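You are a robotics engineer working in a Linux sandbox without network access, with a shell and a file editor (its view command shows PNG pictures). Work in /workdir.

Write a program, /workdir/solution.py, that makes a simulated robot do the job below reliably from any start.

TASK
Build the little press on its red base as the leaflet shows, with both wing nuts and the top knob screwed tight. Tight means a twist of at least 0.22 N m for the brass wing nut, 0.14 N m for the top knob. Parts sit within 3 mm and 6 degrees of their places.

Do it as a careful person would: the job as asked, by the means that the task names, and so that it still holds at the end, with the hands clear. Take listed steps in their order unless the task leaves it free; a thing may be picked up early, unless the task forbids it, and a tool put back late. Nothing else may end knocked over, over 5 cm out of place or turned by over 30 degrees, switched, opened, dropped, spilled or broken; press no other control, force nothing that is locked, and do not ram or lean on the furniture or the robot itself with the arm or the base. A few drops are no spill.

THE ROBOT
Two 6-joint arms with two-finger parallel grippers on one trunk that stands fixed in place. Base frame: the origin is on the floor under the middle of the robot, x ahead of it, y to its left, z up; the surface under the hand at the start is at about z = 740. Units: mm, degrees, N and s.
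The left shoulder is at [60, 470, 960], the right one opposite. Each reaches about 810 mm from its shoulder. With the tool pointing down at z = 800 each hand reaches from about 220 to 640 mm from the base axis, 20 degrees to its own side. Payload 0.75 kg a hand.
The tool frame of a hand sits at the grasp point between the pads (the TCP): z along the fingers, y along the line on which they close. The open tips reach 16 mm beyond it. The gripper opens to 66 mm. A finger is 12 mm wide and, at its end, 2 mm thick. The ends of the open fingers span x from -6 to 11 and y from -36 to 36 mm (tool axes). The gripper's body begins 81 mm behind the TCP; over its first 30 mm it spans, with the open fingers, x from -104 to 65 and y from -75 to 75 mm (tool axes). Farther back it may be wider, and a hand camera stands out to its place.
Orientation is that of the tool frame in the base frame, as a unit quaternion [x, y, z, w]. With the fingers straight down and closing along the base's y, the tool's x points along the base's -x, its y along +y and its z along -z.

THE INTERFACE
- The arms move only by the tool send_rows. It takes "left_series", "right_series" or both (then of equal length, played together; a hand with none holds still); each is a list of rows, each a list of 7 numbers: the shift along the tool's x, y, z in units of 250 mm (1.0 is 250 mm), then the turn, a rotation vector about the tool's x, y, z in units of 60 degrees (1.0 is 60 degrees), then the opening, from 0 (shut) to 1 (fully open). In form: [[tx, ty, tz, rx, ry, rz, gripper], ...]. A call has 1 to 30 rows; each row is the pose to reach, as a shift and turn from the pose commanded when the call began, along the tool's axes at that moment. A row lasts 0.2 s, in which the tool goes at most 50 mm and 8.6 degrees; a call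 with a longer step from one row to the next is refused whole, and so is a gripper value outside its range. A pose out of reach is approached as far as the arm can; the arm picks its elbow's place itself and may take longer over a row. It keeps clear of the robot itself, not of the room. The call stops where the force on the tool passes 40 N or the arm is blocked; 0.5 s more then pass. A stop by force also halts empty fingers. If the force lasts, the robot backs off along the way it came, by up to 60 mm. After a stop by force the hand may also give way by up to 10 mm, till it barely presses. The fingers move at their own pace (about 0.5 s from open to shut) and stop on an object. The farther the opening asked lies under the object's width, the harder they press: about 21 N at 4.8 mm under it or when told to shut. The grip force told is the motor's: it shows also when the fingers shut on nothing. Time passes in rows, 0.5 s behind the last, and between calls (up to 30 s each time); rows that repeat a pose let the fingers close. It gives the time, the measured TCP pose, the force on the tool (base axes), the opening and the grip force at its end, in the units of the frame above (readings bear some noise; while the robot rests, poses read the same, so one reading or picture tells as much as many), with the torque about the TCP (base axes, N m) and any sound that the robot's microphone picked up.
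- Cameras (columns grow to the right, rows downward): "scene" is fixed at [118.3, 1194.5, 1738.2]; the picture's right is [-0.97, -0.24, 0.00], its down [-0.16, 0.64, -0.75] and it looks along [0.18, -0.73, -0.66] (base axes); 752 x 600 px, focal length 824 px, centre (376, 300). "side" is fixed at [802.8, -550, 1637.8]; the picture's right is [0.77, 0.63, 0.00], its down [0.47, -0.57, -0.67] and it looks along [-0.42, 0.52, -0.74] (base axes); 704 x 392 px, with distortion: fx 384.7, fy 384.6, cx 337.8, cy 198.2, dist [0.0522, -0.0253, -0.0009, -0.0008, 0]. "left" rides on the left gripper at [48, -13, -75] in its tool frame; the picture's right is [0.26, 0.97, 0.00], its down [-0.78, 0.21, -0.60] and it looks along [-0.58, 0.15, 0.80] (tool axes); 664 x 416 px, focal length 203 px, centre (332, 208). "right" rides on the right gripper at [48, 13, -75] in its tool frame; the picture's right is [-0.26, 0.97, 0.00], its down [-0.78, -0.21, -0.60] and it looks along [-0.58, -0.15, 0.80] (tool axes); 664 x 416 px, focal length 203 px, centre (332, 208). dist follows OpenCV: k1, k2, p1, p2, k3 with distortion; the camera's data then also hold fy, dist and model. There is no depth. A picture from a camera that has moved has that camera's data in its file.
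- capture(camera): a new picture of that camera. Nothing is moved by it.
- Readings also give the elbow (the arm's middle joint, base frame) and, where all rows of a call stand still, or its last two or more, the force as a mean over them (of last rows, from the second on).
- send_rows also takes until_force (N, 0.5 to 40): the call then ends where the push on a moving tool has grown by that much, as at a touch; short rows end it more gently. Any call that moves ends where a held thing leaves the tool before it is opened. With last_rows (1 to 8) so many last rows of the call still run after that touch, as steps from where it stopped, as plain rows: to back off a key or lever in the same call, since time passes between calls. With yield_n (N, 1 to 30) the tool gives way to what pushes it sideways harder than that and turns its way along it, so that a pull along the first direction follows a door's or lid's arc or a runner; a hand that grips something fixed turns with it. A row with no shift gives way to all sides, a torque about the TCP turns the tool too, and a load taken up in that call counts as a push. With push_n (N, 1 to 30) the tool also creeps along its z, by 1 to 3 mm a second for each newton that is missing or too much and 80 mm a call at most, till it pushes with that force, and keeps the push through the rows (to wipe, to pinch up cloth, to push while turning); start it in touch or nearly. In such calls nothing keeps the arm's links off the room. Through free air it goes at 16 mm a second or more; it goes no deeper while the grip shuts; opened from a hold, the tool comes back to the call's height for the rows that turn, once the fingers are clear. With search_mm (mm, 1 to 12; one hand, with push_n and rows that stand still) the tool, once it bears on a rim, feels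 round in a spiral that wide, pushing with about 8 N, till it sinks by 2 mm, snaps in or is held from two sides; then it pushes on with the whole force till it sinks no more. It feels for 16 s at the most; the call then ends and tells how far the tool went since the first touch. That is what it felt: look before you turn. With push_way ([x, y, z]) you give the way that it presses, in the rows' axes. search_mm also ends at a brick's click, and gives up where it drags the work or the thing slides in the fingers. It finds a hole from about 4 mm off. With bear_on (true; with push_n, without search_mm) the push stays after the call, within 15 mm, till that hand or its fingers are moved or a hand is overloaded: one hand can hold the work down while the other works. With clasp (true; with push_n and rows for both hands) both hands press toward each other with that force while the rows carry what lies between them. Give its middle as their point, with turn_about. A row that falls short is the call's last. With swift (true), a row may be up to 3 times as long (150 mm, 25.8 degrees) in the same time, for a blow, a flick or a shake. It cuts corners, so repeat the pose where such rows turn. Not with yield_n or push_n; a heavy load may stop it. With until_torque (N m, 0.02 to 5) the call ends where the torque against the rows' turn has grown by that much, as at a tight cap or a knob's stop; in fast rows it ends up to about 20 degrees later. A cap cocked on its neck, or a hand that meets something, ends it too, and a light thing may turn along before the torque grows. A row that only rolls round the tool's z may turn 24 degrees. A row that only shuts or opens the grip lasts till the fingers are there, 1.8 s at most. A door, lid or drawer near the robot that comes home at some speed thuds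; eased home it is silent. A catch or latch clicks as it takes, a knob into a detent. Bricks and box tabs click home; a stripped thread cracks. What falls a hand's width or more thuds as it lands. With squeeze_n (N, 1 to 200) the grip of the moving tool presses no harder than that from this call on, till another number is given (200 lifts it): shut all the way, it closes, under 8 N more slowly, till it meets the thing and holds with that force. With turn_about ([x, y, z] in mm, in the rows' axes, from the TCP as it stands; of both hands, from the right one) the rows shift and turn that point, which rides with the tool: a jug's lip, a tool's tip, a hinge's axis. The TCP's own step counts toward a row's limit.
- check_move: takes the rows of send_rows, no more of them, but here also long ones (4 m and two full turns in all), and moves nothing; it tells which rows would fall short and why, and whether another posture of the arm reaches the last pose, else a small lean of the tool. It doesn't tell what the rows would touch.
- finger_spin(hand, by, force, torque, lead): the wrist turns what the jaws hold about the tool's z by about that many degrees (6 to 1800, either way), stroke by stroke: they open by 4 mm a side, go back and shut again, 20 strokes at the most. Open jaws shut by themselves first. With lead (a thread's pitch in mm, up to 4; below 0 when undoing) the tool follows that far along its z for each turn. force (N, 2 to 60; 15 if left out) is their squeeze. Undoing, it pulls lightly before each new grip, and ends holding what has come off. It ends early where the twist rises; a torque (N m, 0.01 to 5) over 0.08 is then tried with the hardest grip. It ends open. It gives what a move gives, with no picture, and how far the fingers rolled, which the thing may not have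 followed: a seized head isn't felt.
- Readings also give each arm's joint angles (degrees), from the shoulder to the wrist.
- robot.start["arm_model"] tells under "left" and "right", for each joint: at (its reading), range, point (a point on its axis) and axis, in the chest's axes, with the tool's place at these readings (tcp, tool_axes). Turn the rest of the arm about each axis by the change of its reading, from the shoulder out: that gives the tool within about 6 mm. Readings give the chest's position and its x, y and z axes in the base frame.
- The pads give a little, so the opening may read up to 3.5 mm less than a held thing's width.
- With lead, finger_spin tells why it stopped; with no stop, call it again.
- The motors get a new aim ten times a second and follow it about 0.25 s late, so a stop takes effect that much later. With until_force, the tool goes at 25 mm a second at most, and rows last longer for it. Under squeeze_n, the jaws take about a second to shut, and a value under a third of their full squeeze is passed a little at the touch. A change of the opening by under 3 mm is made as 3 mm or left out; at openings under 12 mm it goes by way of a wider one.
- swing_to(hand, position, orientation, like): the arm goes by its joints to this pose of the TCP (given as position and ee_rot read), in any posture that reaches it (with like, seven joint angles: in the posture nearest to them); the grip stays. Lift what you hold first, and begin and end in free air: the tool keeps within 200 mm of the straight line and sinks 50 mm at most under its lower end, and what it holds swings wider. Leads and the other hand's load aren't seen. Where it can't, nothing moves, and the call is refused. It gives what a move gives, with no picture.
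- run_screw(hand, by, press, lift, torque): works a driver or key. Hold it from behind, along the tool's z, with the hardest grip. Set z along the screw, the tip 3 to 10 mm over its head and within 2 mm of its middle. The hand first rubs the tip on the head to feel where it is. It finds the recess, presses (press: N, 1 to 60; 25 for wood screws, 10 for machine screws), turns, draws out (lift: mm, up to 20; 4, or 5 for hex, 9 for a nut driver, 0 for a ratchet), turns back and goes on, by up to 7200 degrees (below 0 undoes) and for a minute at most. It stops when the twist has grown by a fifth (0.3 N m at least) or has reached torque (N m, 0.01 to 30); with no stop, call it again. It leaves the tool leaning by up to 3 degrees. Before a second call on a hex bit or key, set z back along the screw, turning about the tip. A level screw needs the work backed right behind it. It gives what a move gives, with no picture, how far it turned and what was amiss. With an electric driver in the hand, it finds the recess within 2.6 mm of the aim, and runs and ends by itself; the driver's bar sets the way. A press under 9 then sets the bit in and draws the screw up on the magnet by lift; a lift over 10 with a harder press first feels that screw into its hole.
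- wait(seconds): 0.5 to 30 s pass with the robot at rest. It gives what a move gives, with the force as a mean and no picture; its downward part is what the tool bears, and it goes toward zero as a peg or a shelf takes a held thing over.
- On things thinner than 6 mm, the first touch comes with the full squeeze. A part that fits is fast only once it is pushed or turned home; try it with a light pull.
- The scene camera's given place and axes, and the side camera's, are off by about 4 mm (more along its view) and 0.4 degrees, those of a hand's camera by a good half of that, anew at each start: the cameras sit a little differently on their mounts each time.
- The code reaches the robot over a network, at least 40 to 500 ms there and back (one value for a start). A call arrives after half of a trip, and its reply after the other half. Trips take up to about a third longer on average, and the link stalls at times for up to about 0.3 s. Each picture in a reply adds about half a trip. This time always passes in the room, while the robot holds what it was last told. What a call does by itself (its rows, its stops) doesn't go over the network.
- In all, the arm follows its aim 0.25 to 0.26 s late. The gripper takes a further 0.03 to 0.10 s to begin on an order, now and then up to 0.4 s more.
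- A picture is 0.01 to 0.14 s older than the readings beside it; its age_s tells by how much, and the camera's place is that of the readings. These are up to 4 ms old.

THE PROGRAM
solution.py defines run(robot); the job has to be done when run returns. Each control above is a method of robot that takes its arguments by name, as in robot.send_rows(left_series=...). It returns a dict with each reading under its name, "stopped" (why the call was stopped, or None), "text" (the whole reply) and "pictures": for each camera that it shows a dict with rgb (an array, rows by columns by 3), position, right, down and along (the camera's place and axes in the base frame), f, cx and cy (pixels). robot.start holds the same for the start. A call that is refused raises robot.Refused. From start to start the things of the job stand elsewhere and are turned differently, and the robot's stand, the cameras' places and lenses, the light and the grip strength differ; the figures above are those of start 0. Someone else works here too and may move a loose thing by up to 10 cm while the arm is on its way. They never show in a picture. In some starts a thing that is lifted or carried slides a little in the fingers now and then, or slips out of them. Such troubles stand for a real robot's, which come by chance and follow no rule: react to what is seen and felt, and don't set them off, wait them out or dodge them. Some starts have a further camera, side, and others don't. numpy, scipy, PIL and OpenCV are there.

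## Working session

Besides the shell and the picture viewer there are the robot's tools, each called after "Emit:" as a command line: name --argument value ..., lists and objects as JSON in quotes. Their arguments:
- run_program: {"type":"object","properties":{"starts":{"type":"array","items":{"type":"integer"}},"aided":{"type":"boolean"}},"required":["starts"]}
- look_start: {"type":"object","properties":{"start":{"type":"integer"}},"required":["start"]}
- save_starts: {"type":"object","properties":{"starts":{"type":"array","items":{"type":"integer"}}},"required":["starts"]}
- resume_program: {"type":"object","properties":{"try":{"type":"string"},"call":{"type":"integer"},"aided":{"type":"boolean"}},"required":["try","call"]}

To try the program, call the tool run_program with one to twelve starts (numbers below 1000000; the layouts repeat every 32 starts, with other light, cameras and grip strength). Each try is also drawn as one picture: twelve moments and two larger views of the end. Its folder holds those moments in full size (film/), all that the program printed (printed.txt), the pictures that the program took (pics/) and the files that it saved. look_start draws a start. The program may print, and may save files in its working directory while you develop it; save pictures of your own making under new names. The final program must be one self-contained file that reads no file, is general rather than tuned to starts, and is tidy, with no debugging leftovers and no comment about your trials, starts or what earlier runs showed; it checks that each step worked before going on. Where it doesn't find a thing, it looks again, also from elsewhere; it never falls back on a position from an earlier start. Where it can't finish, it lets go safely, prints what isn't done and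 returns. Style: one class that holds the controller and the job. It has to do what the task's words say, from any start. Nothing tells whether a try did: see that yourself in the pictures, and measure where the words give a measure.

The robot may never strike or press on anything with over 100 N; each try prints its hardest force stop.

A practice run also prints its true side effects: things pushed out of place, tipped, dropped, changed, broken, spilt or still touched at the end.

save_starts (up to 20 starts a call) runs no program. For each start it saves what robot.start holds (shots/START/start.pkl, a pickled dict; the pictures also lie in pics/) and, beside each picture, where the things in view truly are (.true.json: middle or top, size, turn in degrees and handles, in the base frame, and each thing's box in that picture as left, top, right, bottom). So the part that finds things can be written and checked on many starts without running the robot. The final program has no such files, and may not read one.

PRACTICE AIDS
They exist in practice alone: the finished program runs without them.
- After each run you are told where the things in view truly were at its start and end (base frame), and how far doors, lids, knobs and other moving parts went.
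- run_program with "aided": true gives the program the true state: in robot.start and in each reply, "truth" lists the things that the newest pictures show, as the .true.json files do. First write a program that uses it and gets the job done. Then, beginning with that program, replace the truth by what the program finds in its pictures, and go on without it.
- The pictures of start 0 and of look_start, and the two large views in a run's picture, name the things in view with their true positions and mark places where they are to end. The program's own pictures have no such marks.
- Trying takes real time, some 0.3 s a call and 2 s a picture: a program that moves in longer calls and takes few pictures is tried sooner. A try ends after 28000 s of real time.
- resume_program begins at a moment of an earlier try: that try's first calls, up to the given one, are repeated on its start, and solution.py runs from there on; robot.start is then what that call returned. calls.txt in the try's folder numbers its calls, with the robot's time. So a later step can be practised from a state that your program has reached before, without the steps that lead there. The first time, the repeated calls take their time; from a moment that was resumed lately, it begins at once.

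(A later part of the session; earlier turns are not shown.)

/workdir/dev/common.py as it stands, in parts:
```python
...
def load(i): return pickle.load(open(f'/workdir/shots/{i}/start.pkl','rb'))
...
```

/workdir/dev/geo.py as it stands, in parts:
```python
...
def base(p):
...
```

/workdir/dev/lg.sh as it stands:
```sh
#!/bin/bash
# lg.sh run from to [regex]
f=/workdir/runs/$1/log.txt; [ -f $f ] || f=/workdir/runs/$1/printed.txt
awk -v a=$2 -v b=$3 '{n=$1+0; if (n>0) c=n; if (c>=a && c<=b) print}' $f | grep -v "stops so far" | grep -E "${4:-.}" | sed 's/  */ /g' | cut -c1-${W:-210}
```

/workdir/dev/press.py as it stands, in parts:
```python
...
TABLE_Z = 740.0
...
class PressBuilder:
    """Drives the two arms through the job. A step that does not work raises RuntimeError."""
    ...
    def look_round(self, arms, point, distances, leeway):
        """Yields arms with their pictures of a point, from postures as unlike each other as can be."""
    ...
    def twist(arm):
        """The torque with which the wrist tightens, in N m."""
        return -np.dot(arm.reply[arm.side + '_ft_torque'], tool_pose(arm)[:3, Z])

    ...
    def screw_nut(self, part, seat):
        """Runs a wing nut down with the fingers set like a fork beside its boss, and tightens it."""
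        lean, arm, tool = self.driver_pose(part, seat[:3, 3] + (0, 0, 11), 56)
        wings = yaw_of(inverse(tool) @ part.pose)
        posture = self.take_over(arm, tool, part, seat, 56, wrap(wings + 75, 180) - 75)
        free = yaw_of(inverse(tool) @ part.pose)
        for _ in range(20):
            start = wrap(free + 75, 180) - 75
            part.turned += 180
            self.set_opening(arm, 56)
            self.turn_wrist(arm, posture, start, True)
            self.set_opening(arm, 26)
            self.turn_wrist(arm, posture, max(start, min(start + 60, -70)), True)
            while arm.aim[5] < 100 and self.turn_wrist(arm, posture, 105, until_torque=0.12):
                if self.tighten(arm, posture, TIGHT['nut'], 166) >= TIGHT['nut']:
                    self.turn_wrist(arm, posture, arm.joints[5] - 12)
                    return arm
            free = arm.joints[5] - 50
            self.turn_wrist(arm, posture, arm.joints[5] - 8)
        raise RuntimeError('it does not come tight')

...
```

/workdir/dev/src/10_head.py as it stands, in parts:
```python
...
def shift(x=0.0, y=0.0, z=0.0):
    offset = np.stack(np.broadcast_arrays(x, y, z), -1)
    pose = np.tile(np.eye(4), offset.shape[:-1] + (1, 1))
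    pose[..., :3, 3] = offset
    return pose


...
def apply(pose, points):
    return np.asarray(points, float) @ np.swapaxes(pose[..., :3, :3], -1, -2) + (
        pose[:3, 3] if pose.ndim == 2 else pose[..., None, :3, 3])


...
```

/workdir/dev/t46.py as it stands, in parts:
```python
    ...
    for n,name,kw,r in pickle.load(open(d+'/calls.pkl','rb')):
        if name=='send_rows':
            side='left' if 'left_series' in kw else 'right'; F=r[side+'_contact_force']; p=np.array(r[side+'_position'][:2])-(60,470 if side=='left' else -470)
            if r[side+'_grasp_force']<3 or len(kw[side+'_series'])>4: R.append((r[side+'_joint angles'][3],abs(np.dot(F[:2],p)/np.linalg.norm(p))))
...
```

View /workdir/view/a.png

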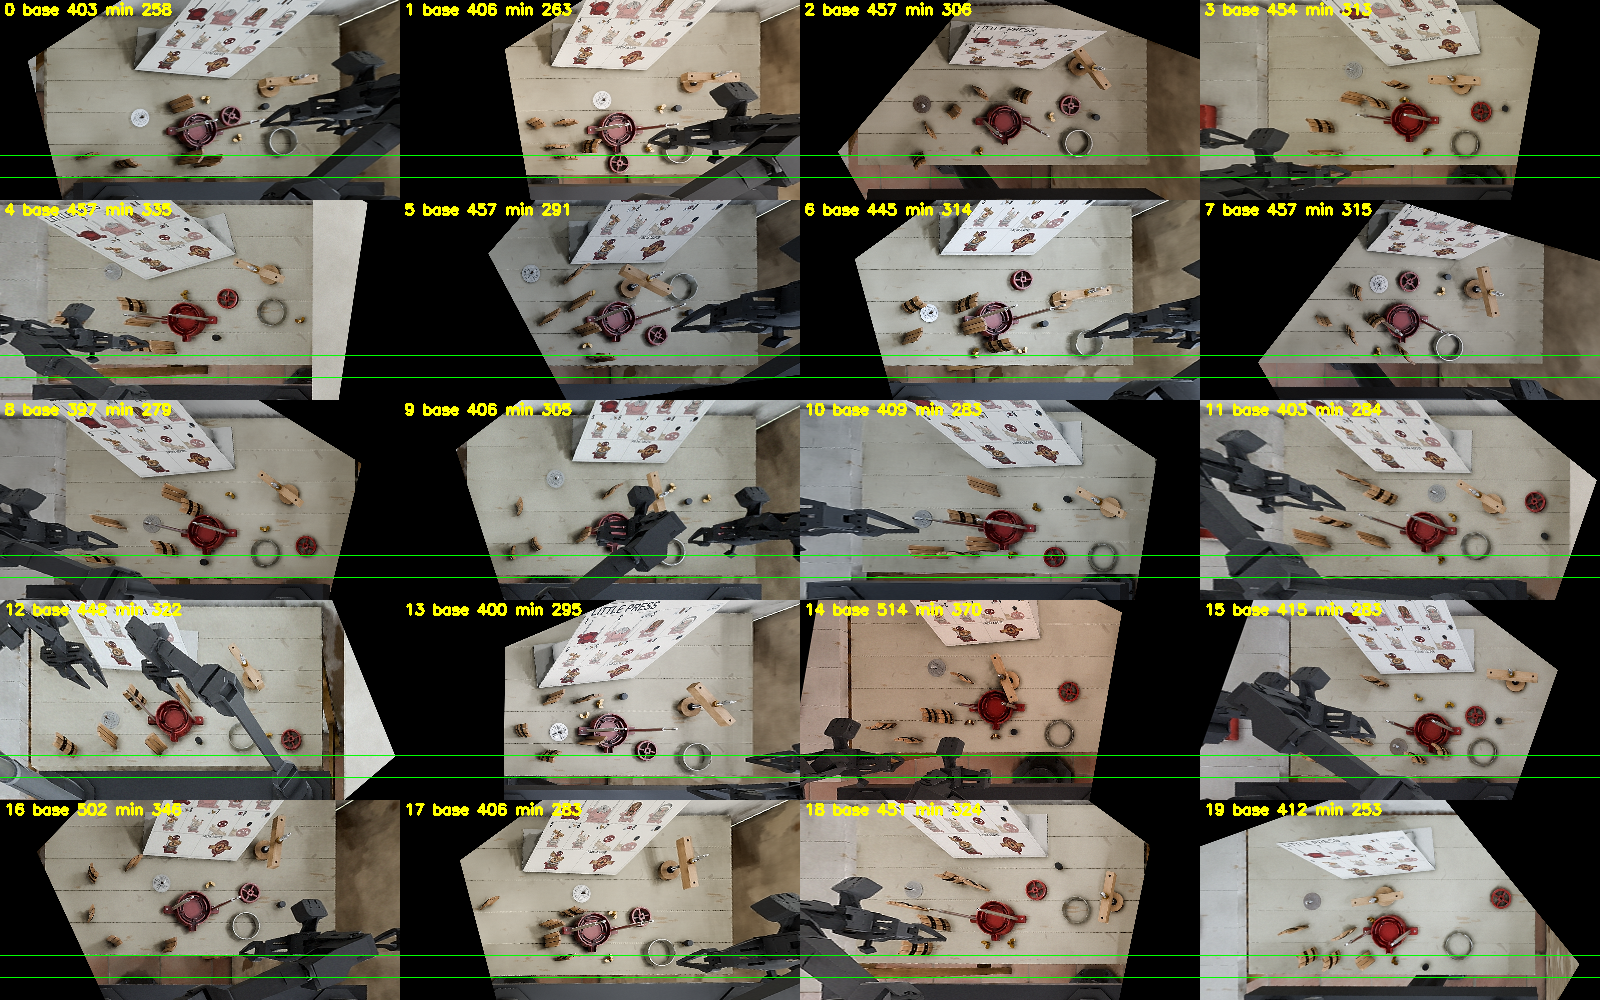

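```bash
cd /workdir/dev; ./lg.sh 023_start17 0 22 | head -20; python3 show.py 023_start17 25-43 full all cols=3 size=560
```

```text
6 16s base left q0.50 w374 pred [14.5 22.8 -4.3 2.8 -1.5 1.6] True
8 21s base left q0.47 w406 pred [-1.1 -1. -2.1 3.1 -1. 0.2] True
11 31s base left q0.52 w392 pred [-2.8 -3.2 1.6 0.6 -0.5 -0.6] True
14 40s base right q0.80 w421 pred [-11.6 11.9 9.1 2.9 0.9 0.6] True
16 46s base right q0.81 w368 pred [ 0.1 0.5 -1.3 0.1 0.1 0.4] True
18 52s base right q0.80 w453 pred [-0.4 0.6 -0.4 0.2 0.2 -0.1] True
20 57s base right q0.82 w385 pred [-0.1 -0.9 1.4 -0.2 -0.2 -0.2] True
22 60s base right q0.84 w377 pred [-0.4 -0.4 -0. 0.3 0.3 0.1] True
22 60s > take_stock 
```

View /workdir/view/a.png

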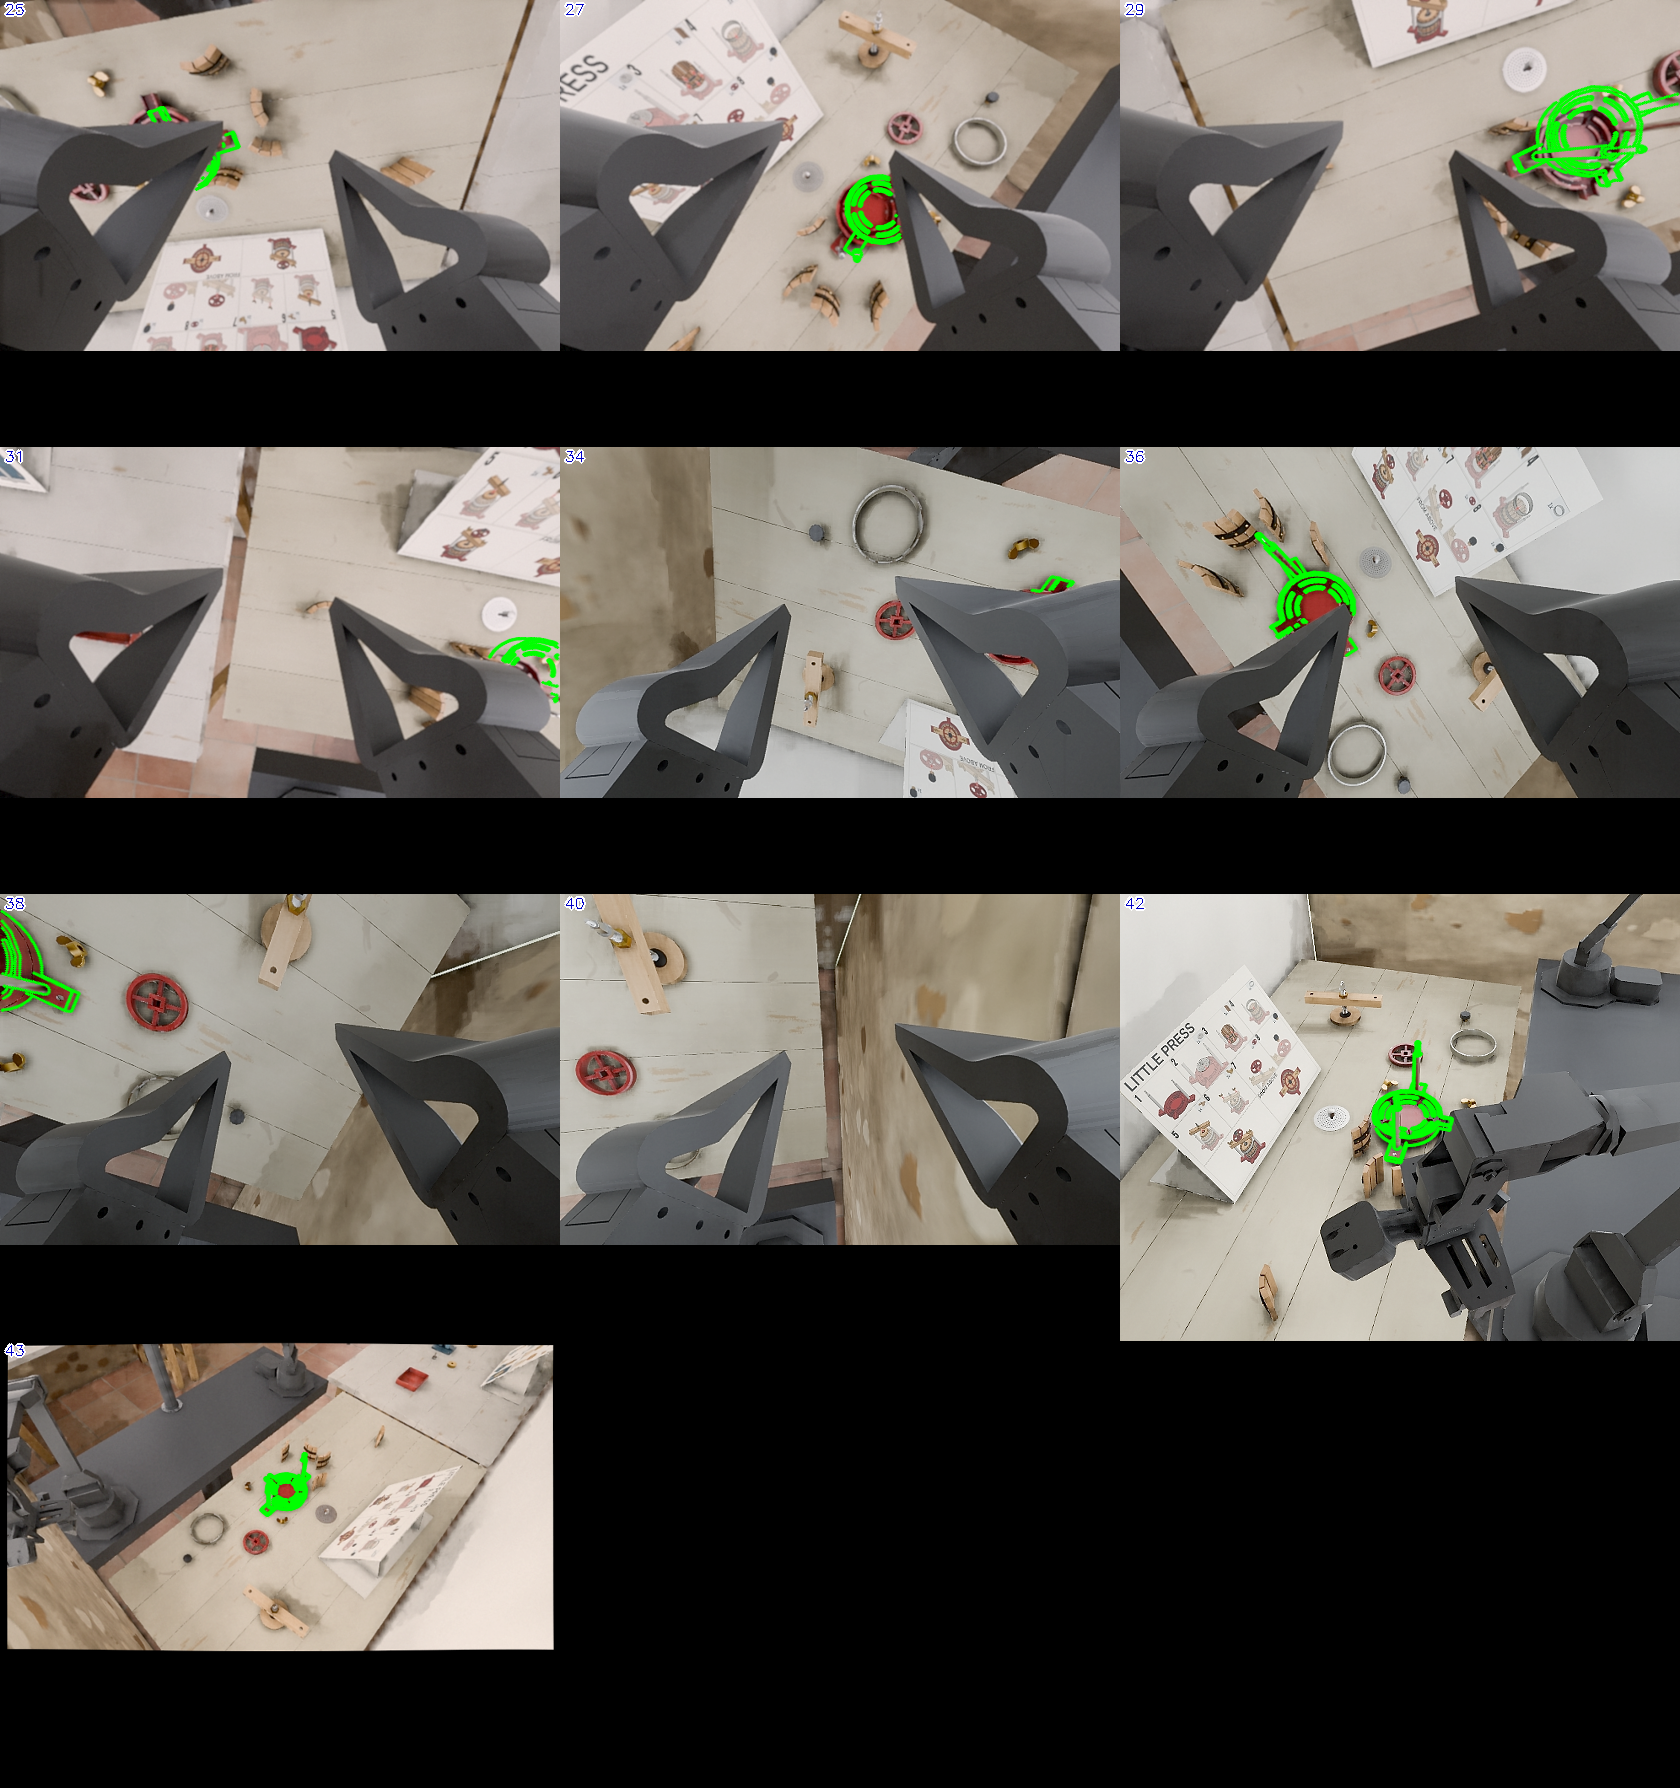

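```bash
cd /workdir/dev; python3 show.py 023_start17 6 8 11 14 cols=2 size=700; grep -h "base left\|base right" /workdir/runs/02[23]_*/{log,printed}.txt 2>/dev/null| awk '{print substr($5,2)}' | sort | awk '{a[int($1*20)]++} END{for(k in a) print k/20, a[k]}' | sort -n | tr '\n' ';'; for d in /workdir/runs/023_*; do echo $(basename $d) $(grep -h "base left" $d/log.txt | awk '{print $5}') '|' $(grep -h "base right" $d/log.txt | awk '{print $5}'); done
```

```text
0.45 1;0.5 2;0.6 8;0.65 22;0.7 33;0.75 74;0.8 57;0.85 1;023_start0 q0.78 q0.75 q0.76 q0.69 q0.76 | q0.62 q0.67 q0.64 q0.65 q0.62
023_start12 q0.74 q0.77 q0.77 q0.69 q0.75 | q0.76 q0.74 q0.82 q0.77 q0.74
023_start13 q0.83 q0.81 q0.81 q0.72 q0.73 | q0.68 q0.67 q0.72 q0.64 q0.62
023_start14 q0.67 q0.72 q0.65 q0.66 q0.67 | q0.72 q0.78 q0.75 q0.74 q0.77
023_start15 q0.78 q0.78 q0.76 q0.74 q0.81 | q0.66 q0.65 q0.66 q0.66 q0.71
023_start16 q0.80 q0.85 q0.82 q0.79 q0.78 | q0.73 q0.78 q0.72 q0.75 q0.74
023_start17 q0.50 q0.47 q0.52 | q0.80 q0.81 q0.80 q0.82 q0.84
023_start18 q0.80 q0.82 q0.80 q0.82 q0.78 | q0.77 q0.81 q0.80 q0.76 q0.79
023_start19 q0.83 q0.79 q0.80 q0.83 q0.78 | q0.75 q0.81 q0.81 q0.76 q0.77
023_start3 q0.80 q0.80 q0.78 q0.82 q0.78 | q0.75 q0.80 q0.75 q0.74 q0.76
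```

View /workdir/view/a.png

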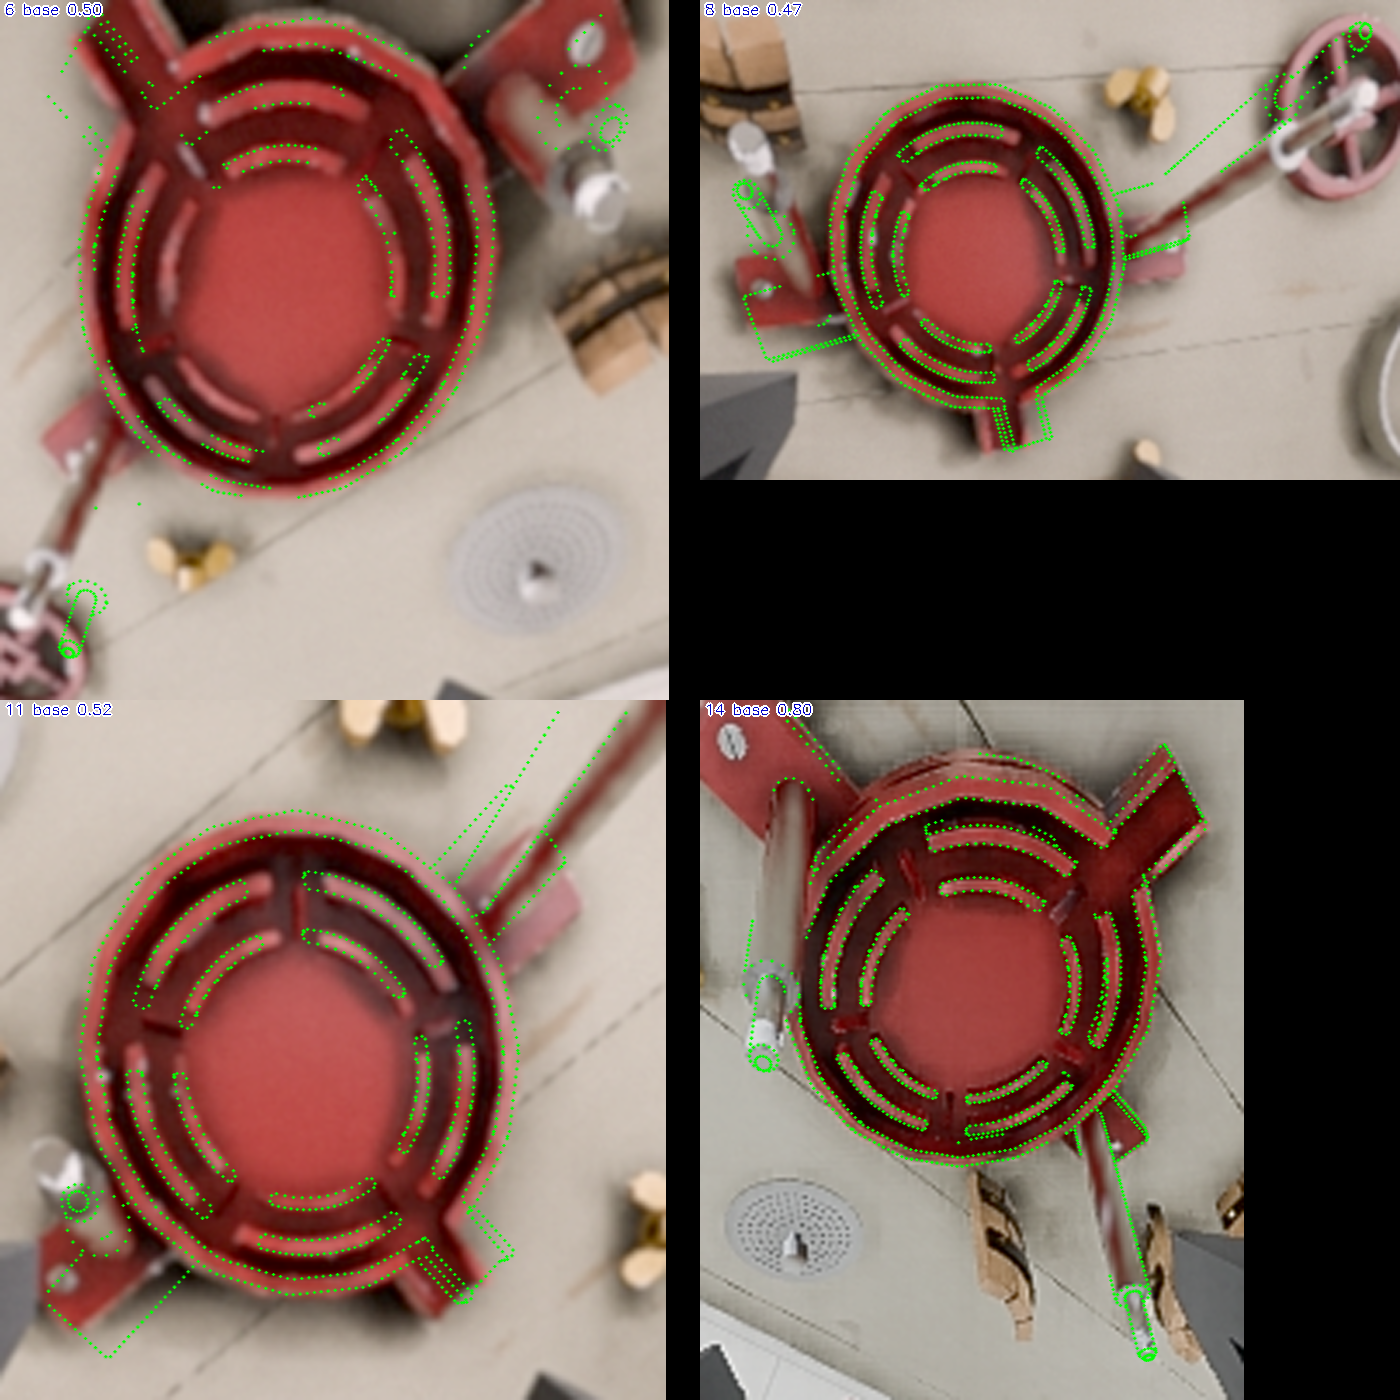

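```bash
cd /workdir/dev
cat holds.py; for d in /workdir/runs/02[23]_*; do f=$d/log.txt; [ -f $f ] || f=$d/printed.txt; echo $(basename $d) picks $(grep -c "< pick_up True" $f) slips: $(grep -B40 "slipped" $f | awk '/> pick_up/{p=$5} /slipped/{printf "%s@%s ", p, $1}'); done
```

```text
from dbg import *
import sys,re
# true motion of held parts relative to the tool
for run in sys.argv[1:]:
    calls=pickle.load(open(f'/workdir/runs/{run}/calls.pkl','rb'))
    T=None; held={}; out=[]
    for n,name,kw,r in calls:
        T=r.get('truth') or T
        if name=='capture' or 'left_position' not in r: continue
        for side in('left','right'):
            tool=PressBuilder.read_pose(r,side); g=r[side+'_finger_gap']; f=r[side+'_grasp_force']
            if f>10 and g>1.5:
                c=[t for t in T if t['name'] in NAMES and t['name']!='leaflet']
                t=min(c,key=lambda t:np.linalg.norm(np.array(t['centre'])-tool[:3,3]))
                rel=apply(inverse(tool),np.array(t['centre'],float))
                if side in held:
                    h=held[side]; d=rel-h['rel']
                    if np.linalg.norm(d)>3.5: h['ev'].append('%d:%s t%d z%d'%(n,d.round(0).astype(int),t['tilt'],tool[2,3]))
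                    h['rel']=rel; h['end']=r['time_s']
                else: held[side]=dict(n=n,t=r['time_s'],end=r['time_s'],name=NAMES[t['name']],rel=rel,ev=[])
            elif side in held:
                h=held.pop(side); slip=f>10
                out.append('%s@%d %.0fs %s%s'%(h['name'],h['n'],h['end']-h['t'],' '.join(h['ev'][:4]),' SLIP@%d t+%.0f'%(n,r['time_s']-h['t']) if slip else ''))
    print(run,' | '.join(out))
022_start1 picks 9 slips:
022_start10 picks 13 slips:
022_start11 picks 8 slips: nut@257 nut@nut:
022_start2 picks 9 slips: stave@244 stave@stave:
022_start4 picks 8 slips:
022_start5 picks 9 slips: stave@158 stave@stave:
022_start6 picks 5 slips: nut@419 nut@nut: nut@462 nut@nut:
022_start7 picks 6 slips:
022_start8 picks 9 slips:
022_start9 picks 8 slips:
023_start0 picks 16 slips: nut@366 nut@530
023_start12 picks 13 slips:
023_start13 picks 16 slips: nut@514 nut@551
023_start14 picks 6 slips:
023_start15 picks 9 slips:
023_start16 picks 7 slips:
023_start17 picks 0 slips:
023_start18 picks 15 slips:
023_start19 picks 16 slips: nut@514
023_start3 picks 19 slips: nut@69
```

```bash
cd /workdir/dev; python3 holds.py $(ls ../runs | grep -E "^02[23]_") 2>&1 | tr '|' '\n' | grep -E "start|SLIP|:\[" | cut -c1-170 | grep -E "SLIP|:\[|start" | awk '{ if ($0 ~ /^02/) {run=$1; $1=""}; if ($0 ~ /SLIP|:\[/) print run, $0}' | head -70
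```

```text
022_start1  stave@118 35s 121:[-7 -1 -1] t8 z926 
022_start1  stave@277 44s 280:[-9 -1 -3] t1 z864 299:[9 2 2] t1 z849 
022_start1  stave@338 14s 341:[ 9 -8  0] t2 z845 
022_start1  stave@387 22s 390:[-13  -4   0] t0 z866 
022_start10  stave@98 23s 101:[ 5 -3  0] t0 z868 
022_start10  stave@128 26s 131:[ 2 -5  3] t0 z863 
022_start10  stave@158 26s 161:[7 9 1] t0 z868 
022_start10  stave@187 19s 190:[  5 -13   6] t2 z897 
022_start10  stave@210 31s 213:[13 16  5] t1 z918 
022_start10  stave@241 25s 244:[-5 -3  2] t1 z862 
022_start10  hoop@269 29s 272:[ 3 11 -5] t2 z878 286:[-33 -32  39] t0 z846 
022_start10  beam@299 39s 302:[-4  7 -4] t0 z938 
022_start10  nut@345 21s 348:[  2 -17  -2] t28 z906 
022_start10  nut@371 27s 374:[-8 11  1] t1 z942 386:[ 5 -4  0] t0 z918 
022_start10  nut@479 18s 482:[ 7 -1 -4] t38 z793 
022_start10  nut@500 39s 503:[ 6 11  3] t1 z942 518:[8 0 0] t0 z918
022_start11  nut@95 12s 98:[ 7  6 -3] t37 z792 
022_start11  nut@117 22s 120:[-1  4  1] t1 z946 
022_start11  nut@220 14s 223:[-2 -2 -4] t93 z880 
022_start11  nut@246 14s 249:[ 6  9 -3] t39 z794 257:[10  0 -9] t2 z762 
022_start2  stave@82 23s 85:[-6  1  0] t1 z889 
022_start2  stave@187 25s 190:[ 2 -6 -1] t2 z861 
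022_start2  stave@219 15s 222:[-4  4  0] t1 z847 
022_start2  stave@241 1s  SLIP@244 t+4 
022_start4  nut@62 18s 65:[ 6 1 -1] t97 z791
022_start4  stave@232 14s 239:[-3 -7  4] t5 z1084 
022_start4  stave@391 103s 394:[ 0 -4  4] t8 z902 446:[ 0 -3  3] t30 z857 448:[ 2 -2 -2] t27 z853 
022_start4  stave@497 102s 500:[-1 -1  5] t16 z1025 503:[ 7 -1  0] t1 z858
022_start5  plate@56 32s 59:[-4 -8 -1] t57 z934 60:[-3 20 2] t2 z805
022_start5  stave@90 26s 93:[-2  3 -1] t0 z869 
022_start5  stave@127 24s 130:[10 -4 -1] t1 z861 
022_start5  stave@304 39s 307:[ -4 -10  -2] t7 z866 326:[1 7 2] t0 z841 
022_start5  stave@365 78s 368:[-5 -7 -1] t0 z866 418:[6 7 2] t2 z845 
022_start6  beam@56 42s 59:[3 2 1] t1 z939
022_start6  nut@103 18s 106:[-4  2  0] t36 z842 
022_start6  nut@127 28s 130:[-3 -3  1] t1 z949 145:[ 2  3 -2] t0 z920 
022_start6  nut@416 1s  SLIP@419 t+5 
022_start6  nut@454 9s 457:[ 9 -8 -8] t34 z782 SLIP@462 t+11
022_start7  wheel@64 15s 67:[ 2 4 -2] t3 z825
022_start7  nut@129 11s 132:[ 0 -3  3] t33 z783 
022_start8  stave@85 125s 152:[-2 -3  5] t27 z968 153:[-2  3  1] t2 z843 
022_start8  stave@222 32s 225:[6 1 2] t1 z874 
022_start8  stave@254 24s 257:[0 3 2] t4 z872 
022_start8  stave@387 113s 392:[ 0 -4  3] t18 z859 
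022_start8  stave@498 26s 501:[-4  0 -1] t0 z871 
022_start9  nut@107 20s 110:[0 4 1] t38 z956 
022_start9  nut@133 26s 136:[ 3 -4  0] t1 z947 
023_start0  stave@84 19s 87:[ 0 -5 -1] t1 z870 
023_start0  stave@112 23s 115:[-7 -4 -3] t1 z863 
023_start0  stave@147 17s 150:[8 6 6] t1 z866 
023_start0  stave@177 23s 180:[-6  6  2] t0 z966 181:[2 1 7] t2 z864 
023_start0  stave@208 18s 211:[-3 -3 -3] t0 z864 
023_start0  hoop@236 17s 239:[7 0 1] t1 z884 249:[-22 -41  42] t0 z848 
023_start0  beam@285 34s 288:[ 0 -4  5] t1 z923 
023_start0  nut@333 9s 336:[ 4 -1  1] t90 z785 
023_start0  nut@357 11s 366:[16  1 -7] t0 z762 
023_start0  nut@398 19s 401:[4 5 0] t1 z946 412:[ 5 -2  0] t0 z917 
023_start0  nut@496 15s 499:[2 4 5] t76 z935 500:[-4  0  1] t84 z781 
023_start0  nut@521 11s 524:[ 0 -4  1] t36 z792 530:[12  0 -4] t1 z763 
023_start0  nut@563 19s 577:[-4 -1 -2] t0 z919 
023_start0  wheel@670 22s 673:[ 3  4 -2] t1 z967 
023_start0  knob@705 22s 708:[-2  6  0] t2 z980 723:[ 7 -1  2] t0 z956 
023_start12  stave@87 19s 90:[11 -7 11] t4 z876 
023_start12  stave@116 20s 119:[-5  3 -1] t0 z866 
023_start12  stave@196 16s 199:[5 5 3] t0 z872 
023_start12  stave@230 11s 233:[7 2 4] t1 z852 
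023_start12  stave@250 19s 253:[ 6 -6  0] t1 z866 
023_start12  hoop@283 23s 286:[-6 -7  3] t2 z884 
023_start12  beam@316 19s 319:[2 2 5] t1 z933 
023_start12  beam@364 114s 458:[ 0 -1  6] t2 z969 459:[3 2 0] t2 z835 
```

```bash
cd /workdir/dev; n=$(grep -n "does not go in" ../runs/023_start15/log.txt | head -1 | cut -d: -f1); sed -n "$((n-3)),$((n+14))p" ../runs/023_start15/log.txt | sed 's/  */ /g' | cut -c1-260; grep -h "pick_up beam" ../runs/02[23]_*/{log,printed}.txt 2>/dev/null | sed 's/  */ /g' | cut -d' ' -f5-14 | sort | uniq -c | sort -k9 | head -30; for d in ../runs/02[23]_*; do f=$d/log.txt; [ -f $f ] || f=$d/printed.txt; echo $(basename $d) $(awk '/> screw_down/{if(c)printf "%d(%s) ",c,z; c=0} /roll 105.0/{c++} /roll/{z=$0; sub(/.*z [0-9.]* /,"",z); sub(/ y.*/,"",z); sub(/.* /,"",z)} END{printf "%d(%s)",c,z}' $f); done
```

```text
427 753s lower (0.0 -0.3 19.7|13) [-0.4 0.1 0.2]
428 757s wiggle sank 0.0
429 758s lower (0.1 1.3 19.7|16) [-0.8 0.5 0.3]
430 760s !! fit_in it does not go in
430 760s > withdraw 
431 761s > put_aside 
440 770s lower (-0.1 -0.3 118.3|-7) (0.9 0.4 118.1|-1) (0.3 0.0 115.4|-2) (-0.2 -0.7 112.6|-2) (-0.2 -0.1 112.8|-3) (0.2 0.3 112.4|-2) (1.2 1.0 112.3|0) (0.8 0.0 109.4|-1) (0.3 0.0 109.0|-0) [-0.6 0.7 -0. ]
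442 773s gap 56 -> 55.7 force 0.1
445 780s > take_stock 
465 820s SURVEY 0 [447, 449, 451, 453, 456, 458, 460, 462, 464, 465]
485 882s SURVEY 1 [467, 469, 471, 473, 476, 478, 480, 482, 484, 485]
505 944s SURVEY 2 [487, 489, 491, 493, 496, 498, 500, 502, 504, 505]
505 944s stock cpu 70 11 parts; leaflet [671.9 -125.7 743.7 y1 t0]
505 944s ADVANCE beam
505 944s > withdraw 
505 944s > take_stock 
525 1007s SURVEY 0 [507, 509, 511, 513, 516, 518, 520, 522, 524, 525]
545 1070s SURVEY 1 [527, 529, 531, 533, 536, 538, 540, 542, 544, 545]
      1 beam left cost 0.1 seat 0 lean 0 0 w32
      1 beam left cost 0.5 seat 0 lean 0 0 w32
      1 beam right cost 0.1 seat 0 lean 0 0 w32
      1 beam right cost 0.3 seat 0 lean 0 0 w32
      1 beam right cost 0.4 seat 0 lean 0 0 w32
      2 beam right cost 0.2 seat 0 lean 0 0 w32
      1 beam left cost 1.5 seat 0 lean 10 10 w32
      1 beam right cost 0.4 seat 0 lean 10 10 w32
      1 beam right cost 1.5 seat 0 lean 10 10 w32
      1 beam left cost 1.8 seat 0 lean 11 10 w32
      1 beam left cost 3.3 seat 0 lean 20 21 w32
      1 beam right cost 1.7 seat 0 lean 20 21 w32
      1 beam right cost 1.8 seat 0 lean 20 21 w32
      1 beam right cost 1.9 seat 0 lean 20 21 w32
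      2 beam right cost 1.1 seat 0 lean 21 21 w32
      1 beam left cost 2.9 seat 0 lean 31 31 w32
      1 beam right cost 3.0 seat 0 lean 31 31 w32
      1 beam right cost 19.1 seat None lean 41 41 w13
      1 beam right cost 6.6 seat 0 lean 42 41 w32
      1 beam right cost 16.1 seat None lean 52 52 w13
      1 beam right cost 16.4 seat None lean 52 52 w13
      1 beam right cost 18.5 seat None lean 52 52 w13
      1 beam right cost 18.7 seat None lean 52 52 w13
022_start1 0()
022_start10 13(897])
022_start11 13(897]) 13(897])
022_start2 0()
022_start4 0()
022_start5 0()
022_start6 21(897]) 21(897]) 1(897])
022_start7 13(897]) 1(897])
022_start8 0()
022_start9 14(897]) 13(897]) 1(897]) 1(897])
023_start0 13(897]) 15(897]) 0(933])
023_start12 0()
023_start13 6(902]) 3(901]) 9(900]) 0(937])
023_start14 0()
023_start15 0()
023_start16 0()
023_start17 0()
023_start18 16(897]) 11(898]) 0(933])
023_start19 13(897]) 13(897]) 0(933])
023_start3 13(897]) 13(897]) 0(935])
```

```bash
cd /workdir/dev; W=120 ./lg.sh 023_start18 0 5000 'driver|roll|screw|tighten' | awk '/screw_down/{k++} k==2' | tail -12 | sed 's/ true / /'; cat > t51.py <<'E'
from dbg import *
B=pickle.load(open('bases.pkl','rb')); L=pickle.load(open('leaflets.pkl','rb'))
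for i in range(20):
    st=load(i); p=PressBuilder.__new__(PressBuilder); p.parts=[]
    p.base=shift(*B[i][:2,3],TABLE_Z); p.arms=[]
    for side in('left','right'):
        sh=shift(*np.add(st['chest position'],st['arm_model'][side]['point'][1])); p.arms.append(SimpleNamespace(side=side,shoulder=sh,stand=sh,offsets=np.zeros(6),held=None))
    p.travel=lambda *a:None; p.look=lambda a:None; out=[]
    for lf in (p.base@shift(225),L[i]):
        p.leaflet=lf
        out.append([len(list(islice(p.look_round([a],apply(p.base,(0,0,40)),(205,245),22),12))) for a in p.arms])
    print(i,p.base[:2,3].round(),out)
E
python3 t51.py
```

```text
607 904s roll -125.5 -> -125.3 twist -0.00 gap 56.2 F [1.9, 1.6, 2.6] z 901.9 [460 -88 899] y165 t0 z[888 911]
608 906s roll -70.0 -> -70.5 twist 0.04 gap 26.6 F [-0.6, -0.7, 0.1] z 902.4 [460 -88 899] y158 t0 z[888 911]
609 908s roll 105.0 -> 104.4 twist 0.02 gap 25.8 F [-2.3, -2.2, -0.3] z 902.3 [460 -88 899] y-14 t0 z[887 910]
610 909s roll 96.4 -> 96.9 twist -0.05 gap 25.3 F [9.4, 9.2, 4.6] z 902.1 [460 -88 899] y-14 t0 z[887 910]
611 912s roll -125.6 -> -35.3 twist -0.10 gap 55.9 F [-6.2, -7.5, -4.1] z 909.5 [460 -88 898] y-100 t0 z[887 910]
612 914s roll -70.0 -> -69.1 twist -0.12 gap 23.9 F [22.8, 17.5, -3.0] z 907.2 [460 -88 898] y-130 t0 z[887 910]
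613 915s roll 105.0 -> -29.0 twist -0.06 gap 25.8 F [-9.9, -10.3, -1.5] z 907.3 [460 -88 898] y-153 t0 z[887 910]
613 915s > tighten 
614 916s roll -25.5 -> -27.9 twist 0.28 gap 26.2 F [11.2, 3.6, 6.1] z 906.9 [460 -88 898] y-153 t0 z[887 910]
615 916s roll -22.0 -> -25.1 twist 0.51 gap 26.4 F [5.7, -0.5, 6.7] z 906.6 [460 -88 898] y-153 t0 z[887 910]
615 916s < tighten 0.45
616 917s roll -37.1 -> -37.4 twist 0.07 gap 26.0 F [5.7, 1.9, 1.9] z 907.1 [460 -88 898] y-146 t0 z[887 910]
0 [403.  59.] [[12, 12], [12, 12]]
1 [406. -46.] [[12, 12], [12, 12]]
2 [457.  -4.] [[12, 12], [12, 12]]
3 [454. -52.] [[12, 12], [12, 12]]
4 [457.  47.] [[12, 12], [12, 12]]
5 [457. -49.] [[12, 12], [12, 12]]
6 [445.  44.] [[12, 12], [12, 12]]
7 [457.  -1.] [[12, 12], [12, 12]]
8 [397. -43.] [[12, 12], [12, 12]]
9 [406. -46.] [[12, 12], [12, 12]]
10 [409. -67.] [[12, 12], [12, 12]]
11 [ 403. -145.] [[8, 12], [8, 12]]
12 [448. 104.] [[12, 12], [12, 12]]
13 [400.  -1.] [[12, 12], [12, 12]]
14 [514.   2.] [[12, 12], [12, 12]]
15 [ 415. -151.] [[8, 12], [8, 12]]
16 [502.  50.] [[12, 12], [12, 12]]
17 [406.  62.] [[12, 12], [12, 12]]
18 [451.  -1.] [[12, 12], [12, 12]]
19 [412.  47.] [[12, 12], [12, 12]]
```

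```bash
cd /workdir/dev; cat > t52.py <<'E'
from dbg import *
for run in ['022_start6','022_start9','022_start10','022_start11','023_start0','023_start3','023_start19']:
    C=[c for c in pickle.load(open(f'/workdir/runs/{run}/calls.pkl','rb')) if c[1]=='send_rows']
    for k,(n,name,kw,r) in enumerate(C):
        if 'until_torque' in kw and r['stopped']:
            side='left' if 'left_series' in kw else 'right'; s=''
            for n2,_,kw2,r2 in C[k-1:k+4]:
                if side+'_series' not in kw2: continue
                row=np.array(kw2[side+'_series'][-1][:6])*np.repeat([250,60],3)
                s+=' | d%s z%.1f Fz%.0f T%.2f'%(row[:3].round().astype(int),r2[side+'_position'][2],r2[side+'_contact_force'][2],r2[side+'_ft_torque'][2])
            print(run[4:],n,s.replace('  ',' ').replace('[ ','['))
E
python3 t52.py | cut -c1-230 | head -24
```

```text
start6 208  | d[0 0 0] z919.4 Fz-4 T0.04 | d[0 0 0] z921.5 Fz-2 T0.01 | d[-1 -1 -12] z922.9 Fz-3 T0.04 | d[0 0 0] z923.7 Fz-5 T0.11 | d[0 0 0] z923.9 Fz3 T0.32
start6 276  | d[0 0 0] z907.9 Fz-4 T-0.02 | d[0 0 0] z904.9 Fz2 T0.01 | d[-2 -1 -24] z915.6 Fz-6 T0.01 | d[0 0 0] z921.0 Fz-6 T-0.02 | d[0 0 0] z923.2 Fz-2 T0.01
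start6 393  | d[0 0 0] z914.3 Fz2 T0.00 | d[0 0 0] z915.2 Fz-4 T0.06 | d[-3 -1 -15] z917.3 Fz-2 T0.02 | d[0 0 0] z918.7 Fz-4 T-0.02 | d[0 0 0] z922.5 Fz-5 T0.00
start9 173  | d[0 0 0] z904.0 Fz-2 T-0.05 | d[0 0 0] z903.4 Fz2 T0.01 | d[-6 2 -8] z903.3 Fz-1 T0.01 | d[0 0 0] z902.4 Fz2 T0.02 | d[0 0 0] z903.6 Fz-2 T0.01
start9 221  | d[0 0 0] z910.5 Fz1 T0.06 | d[0 0 0] z910.6 Fz2 T-0.02 | d[0 1 -1] z911.0 Fz-4 T0.07 | d[0 0 0] z911.0 Fz-2 T0.04 | d[0 0 0] z911.3 Fz-3 T0.28
start9 351  | d[0 0 0] z903.2 Fz-2 T0.15 | d[0 0 0] z903.4 Fz-1 T0.01 | d[0 -2 -8] z904.5 Fz-6 T0.03 | d[0 0 0] z905.3 Fz-4 T0.01 | d[0 0 0] z905.9 Fz-4 T0.04
start9 390  | d[0 0 0] z906.8 Fz4 T0.02 | d[0 0 0] z906.5 Fz-1 T-0.02 | d[-1 0 -4] z907.0 Fz-4 T0.10 | d[0 0 0] z907.3 Fz-2 T0.09 | d[0 0 0] z907.7 Fz-1 T0.09
start9 429  | d[0 0 0] z906.7 Fz2 T0.00 | d[0 0 0] z906.5 Fz-0 T0.06 | d[1 0 -6] z906.4 Fz-1 T0.04 | d[0 0 0] z906.6 Fz-4 T0.02 | d[0 0 0] z906.8 Fz-1 T0.17
start10 448  | d[0 0 0] z913.5 Fz4 T0.04 | d[0 0 0] z913.6 Fz-2 T0.05 | d[-2  2 -12] z913.8 Fz-3 T0.00 | d[0 0 0] z915.1 Fz-7 T-0.03 | d[0 0 0] z916.9 Fz-5 T-0.01
start11 198  | d[0 0 0] z912.4 Fz-1 T0.04 | d[0 0 0] z912.3 Fz2 T0.06 | d[1 -1 -9] z913.2 Fz-8 T0.10 | d[0 0 0] z913.8 Fz-7 T0.16 | d[0 0 0] z913.9 Fz-0 T0.17
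start11 363  | d[0 0 0] z904.1 Fz-2 T0.15 | d[0 0 0] z904.1 Fz1 T0.00 | d[3 -1 -6] z905.8 Fz-8 T0.15 | d[0 0 0] z906.1 Fz-6 T0.18 | d[0 0 0] z906.0 Fz-3 T0.35
start0 476  | d[0 0 0] z911.7 Fz-1 T0.07 | d[0 0 0] z911.6 Fz-2 T-0.03 | d[2 -2 -12] z911.6 Fz-3 T0.06 | d[0 0 0] z911.8 Fz-0 T0.22 | d[0 0 0] z911.9 Fz-3 T0.53
start0 632  | d[0 0 0] z899.2 Fz2 T-0.06 | d[0 0 0] z899.0 Fz1 T0.04 | d[-11 26 -10] z899.1 Fz-4 T0.26 | d[0 0 0] z899.3 Fz-0 T0.22 | d[0 0 0] z899.4 Fz-1 T0.23
start0 653  | d[0 0 0] z905.9 Fz-3 T0.06 | d[0 0 0] z906.9 Fz1 T0.02 | d[3 -2 -3] z906.8 Fz-1 T-0.02 | d[0 0 0] z907.0 Fz-5 T0.19 | d[0 0 0] z907.1 Fz-6 T0.19
start3 543  | d[0 0 0] z900.9 Fz-2 T0.13 | d[0 0 0] z902.3 Fz3 T0.01 | d[0  0 -14] z902.1 Fz-3 T0.20 | d[0 0 0] z903.8 Fz-10 T0.32 | d[0 0 0] z904.7 Fz-1 T0.42
start3 664  | d[0 0 0] z903.3 Fz-2 T0.14 | d[0 0 0] z903.3 Fz-3 T0.06 | d[1 -2 -10] z903.2 Fz-2 T0.02 | d[0 0 0] z903.6 Fz-4 T0.00 | d[0 0 0] z903.7 Fz-5 T0.08
start19 458  | d[0 0 0] z914.4 Fz3 T0.00 | d[0 0 0] z914.7 Fz-2 T0.00 | d[2 -1 -11] z914.6 Fz-4 T0.05 | d[0 0 0] z915.0 Fz-6 T0.17 | d[0 0 0] z915.4 Fz-3 T0.17
start19 620  | d[0 0 0] z903.4 Fz1 T0.10 | d[0 0 0] z903.3 Fz-0 T0.03 | d[3 0 -8] z903.4 Fz-6 T0.04 | d[0 0 0] z904.0 Fz-8 T0.18 | d[0 0 0] z904.8 Fz-7 T0.20
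```

```bash
cd /workdir/dev; for d in ../runs/023_*; do echo $(basename $d) $(grep -h "!!" $d/log.txt | sed 's/  */ /g' | awk '{n=$1; $1="";$2="";$3=""; printf "%s:%s;", n,$0}' | cut -c1-420); done; grep -h STOPPED ../runs/023_*/log.txt | sed 's/  */ /g' | cut -d' ' -f4-14 | sed 's/[0-9.]\+/N/g' | sort | uniq -c
```

```text
023_start0 255: pick_up the arm was stopped on its way;366: relay it slipped out of the fingers;530: relay it slipped out of the fingers;896: screw_down it does not come tight;1085: screw_down it does not come tight;
023_start12 321: fit_in the arm was stopped on its way;457: fit_in it does not go in;586: fit_in it does not go in;728: fit_in it does not go in;849: fit_in it does not go in;
023_start13 233: pick_up it is not where it was;425: screw_down it binds before its seat;514: relay it slipped out of the fingers;551: relay it slipped out of the fingers;884: screw_down it does not come tight;
023_start14 276: relay it is not where it was;
023_start15 322: pick_up it is not where it was;430: fit_in it does not go in;
023_start16 273: pick_up the grip missed;305: pick_up the grip missed;337: pick_up the grip missed;370: pick_up the grip missed;403: pick_up the grip missed;
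023_start17
023_start18 286: pick_up the arm was stopped on its way;896: screw_down it does not come tight;1128: screw_down it does not come tight;
023_start19 269: fit_in the arm was stopped on its way;514: relay it slipped out of the fingers;864: screw_down it does not come tight;1051: screw_down it does not come tight;1238: screw_down it does not come tight;
023_start3 69: relay it slipped out of the fingers;905: screw_down it does not come tight;1092: screw_down it does not come tight;
      3 stopped in row N (left hand): the force on the tool
     12 stopped in row N (left hand): the held thing left the
      8 stopped in row N (left hand): the torque grew by the
      1 stopped in row N (right hand): the arm was blocked (hand
      7 stopped in row N (right hand): the force on the tool
     11 stopped in row N (right hand): the held thing left the
      5 stopped in row N (right hand): the torque grew by the
```

```bash
cd /workdir/dev; grep -h -B1 -A1 "held thing left" ../runs/023_*/log.txt | sed 's/  */ /g' | grep -v "^--" | awk '/STOPPED/{getline; print}' | cut -c1-110 | head -24; grep -h "held thing left" ../runs/023_start0/log.txt | head -1; python3 - <<'E'
import pickle
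for run in ('023_start0','023_start18'):
  seen=set()
  for n,name,kw,r in pickle.load(open(f'/workdir/runs/{run}/calls.pkl','rb')):
    s=r.get('stopped')
    if s and s[28:45] not in seen: seen.add(s[28:45]); print(n,s)
E
```

```text
366 543s TEXT ['stops so far: 1, the hardest at 40 N']
530 804s TEXT ['stops so far: 1, the hardest at 40 N']
658 1012s TEXT ['stops so far: 1, the hardest at 40 N']
790 1202s TEXT ['stops so far: 1, the hardest at 40 N']
937 1440s TEXT ['stops so far: 1, the hardest at 40 N']
730 995s TEXT ['heard: thud', 'stops so far: 5, the hardest at 40 N']
514 916s !! relay it slipped out of the fingers
551 1001s TEXT ['heard: thud']
733 1323s roll 150.0 -> -64.7 twist 0.00 gap 0.0 F [-13.9, -18.5, -5.7] z 972.2 true [410 1 937] y36 t0 z[926 
736 1331s roll 150.0 -> -103.0 twist 0.00 gap 14.8 F [-9.2, -14.0, -4.7] z 964.4 true [410 1 937] y24 t0 z[926
505 750s TEXT ['stops so far: 1, the hardest at 40 N']
712 1055s TEXT ['stops so far: 2, the hardest at 40 N']
935 1442s TEXT ['stops so far: 2, the hardest at 40 N']
514 820s TEXT ['stops so far: 3, the hardest at 40 N']
626 1032s TEXT ['stops so far: 3, the hardest at 40 N']
722 1191s TEXT ['stops so far: 3, the hardest at 40 N']
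906 1525s TEXT ['stops so far: 3, the hardest at 40 N']
1087 1852s TEXT ['stops so far: 3, the hardest at 40 N']
69 198s !! relay it slipped out of the fingers
548 1002s roll -41.6 -> -41.8 twist -0.02 gap 25.0 F [-7.3, 8.1, -2.8] z 907.2 true [460 38 897] y-142 t0 z[88
670 1230s roll -44.6 -> -44.5 twist -0.01 gap 25.0 F [2.3, 2.3, 0.7] z 903.3 true [ 460 -138 897] y126 t0 z[88
750 1350s roll 150.0 -> 102.8 twist 0.02 gap 18.5 F [12.6, 13.4, 9.9] z 963.2 true [460 -49 938] y-156 t0 z[92
944 1761s roll 150.0 -> -79.9 twist -0.03 gap 12.4 F [-11.5, -12.5, -5.2] z 959.0 true [460 -49 935] y27 t0 z[
366 543s   STOPPED stopped in row 1 (right hand): the held thing left the tool; the commanded pose is now the measured one
255 stopped in row 2 (right hand): the force on the tool passed its limit at 40 N (the readings are from after the stop); the commanded pose is now the measured one
366 stopped in row 1 (right hand): the held thing left the tool; the commanded pose is now the measured one
476 stopped in row 3 (right hand): the torque grew by the amount asked; the commanded pose is now the measured one
632 stopped in row 4 (left hand): the torque grew by the amount asked; the commanded pose is now the measured one
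658 stopped in row 1 (left hand): the held thing left the tool; the commanded pose is now the measured one
286 stopped in row 2 (right hand): the force on the tool passed its limit at 40 N (the readings are from after the stop); the commanded pose is now the measured one
447 stopped in row 4 (left hand): the torque grew by the amount asked; the commanded pose is now the measured one
505 stopped in row 1 (left hand): the held thing left the tool; the commanded pose is now the measured one
611 stopped in row 10 (right hand): the arm was blocked (hand on something outside); the commanded pose is now the measured one
613 stopped in row 4 (right hand): the torque grew by the amount asked; the commanded pose is now the measured one
712 stopped in row 5 (right hand): the held thing left the tool; the commanded pose is now the measured one
```

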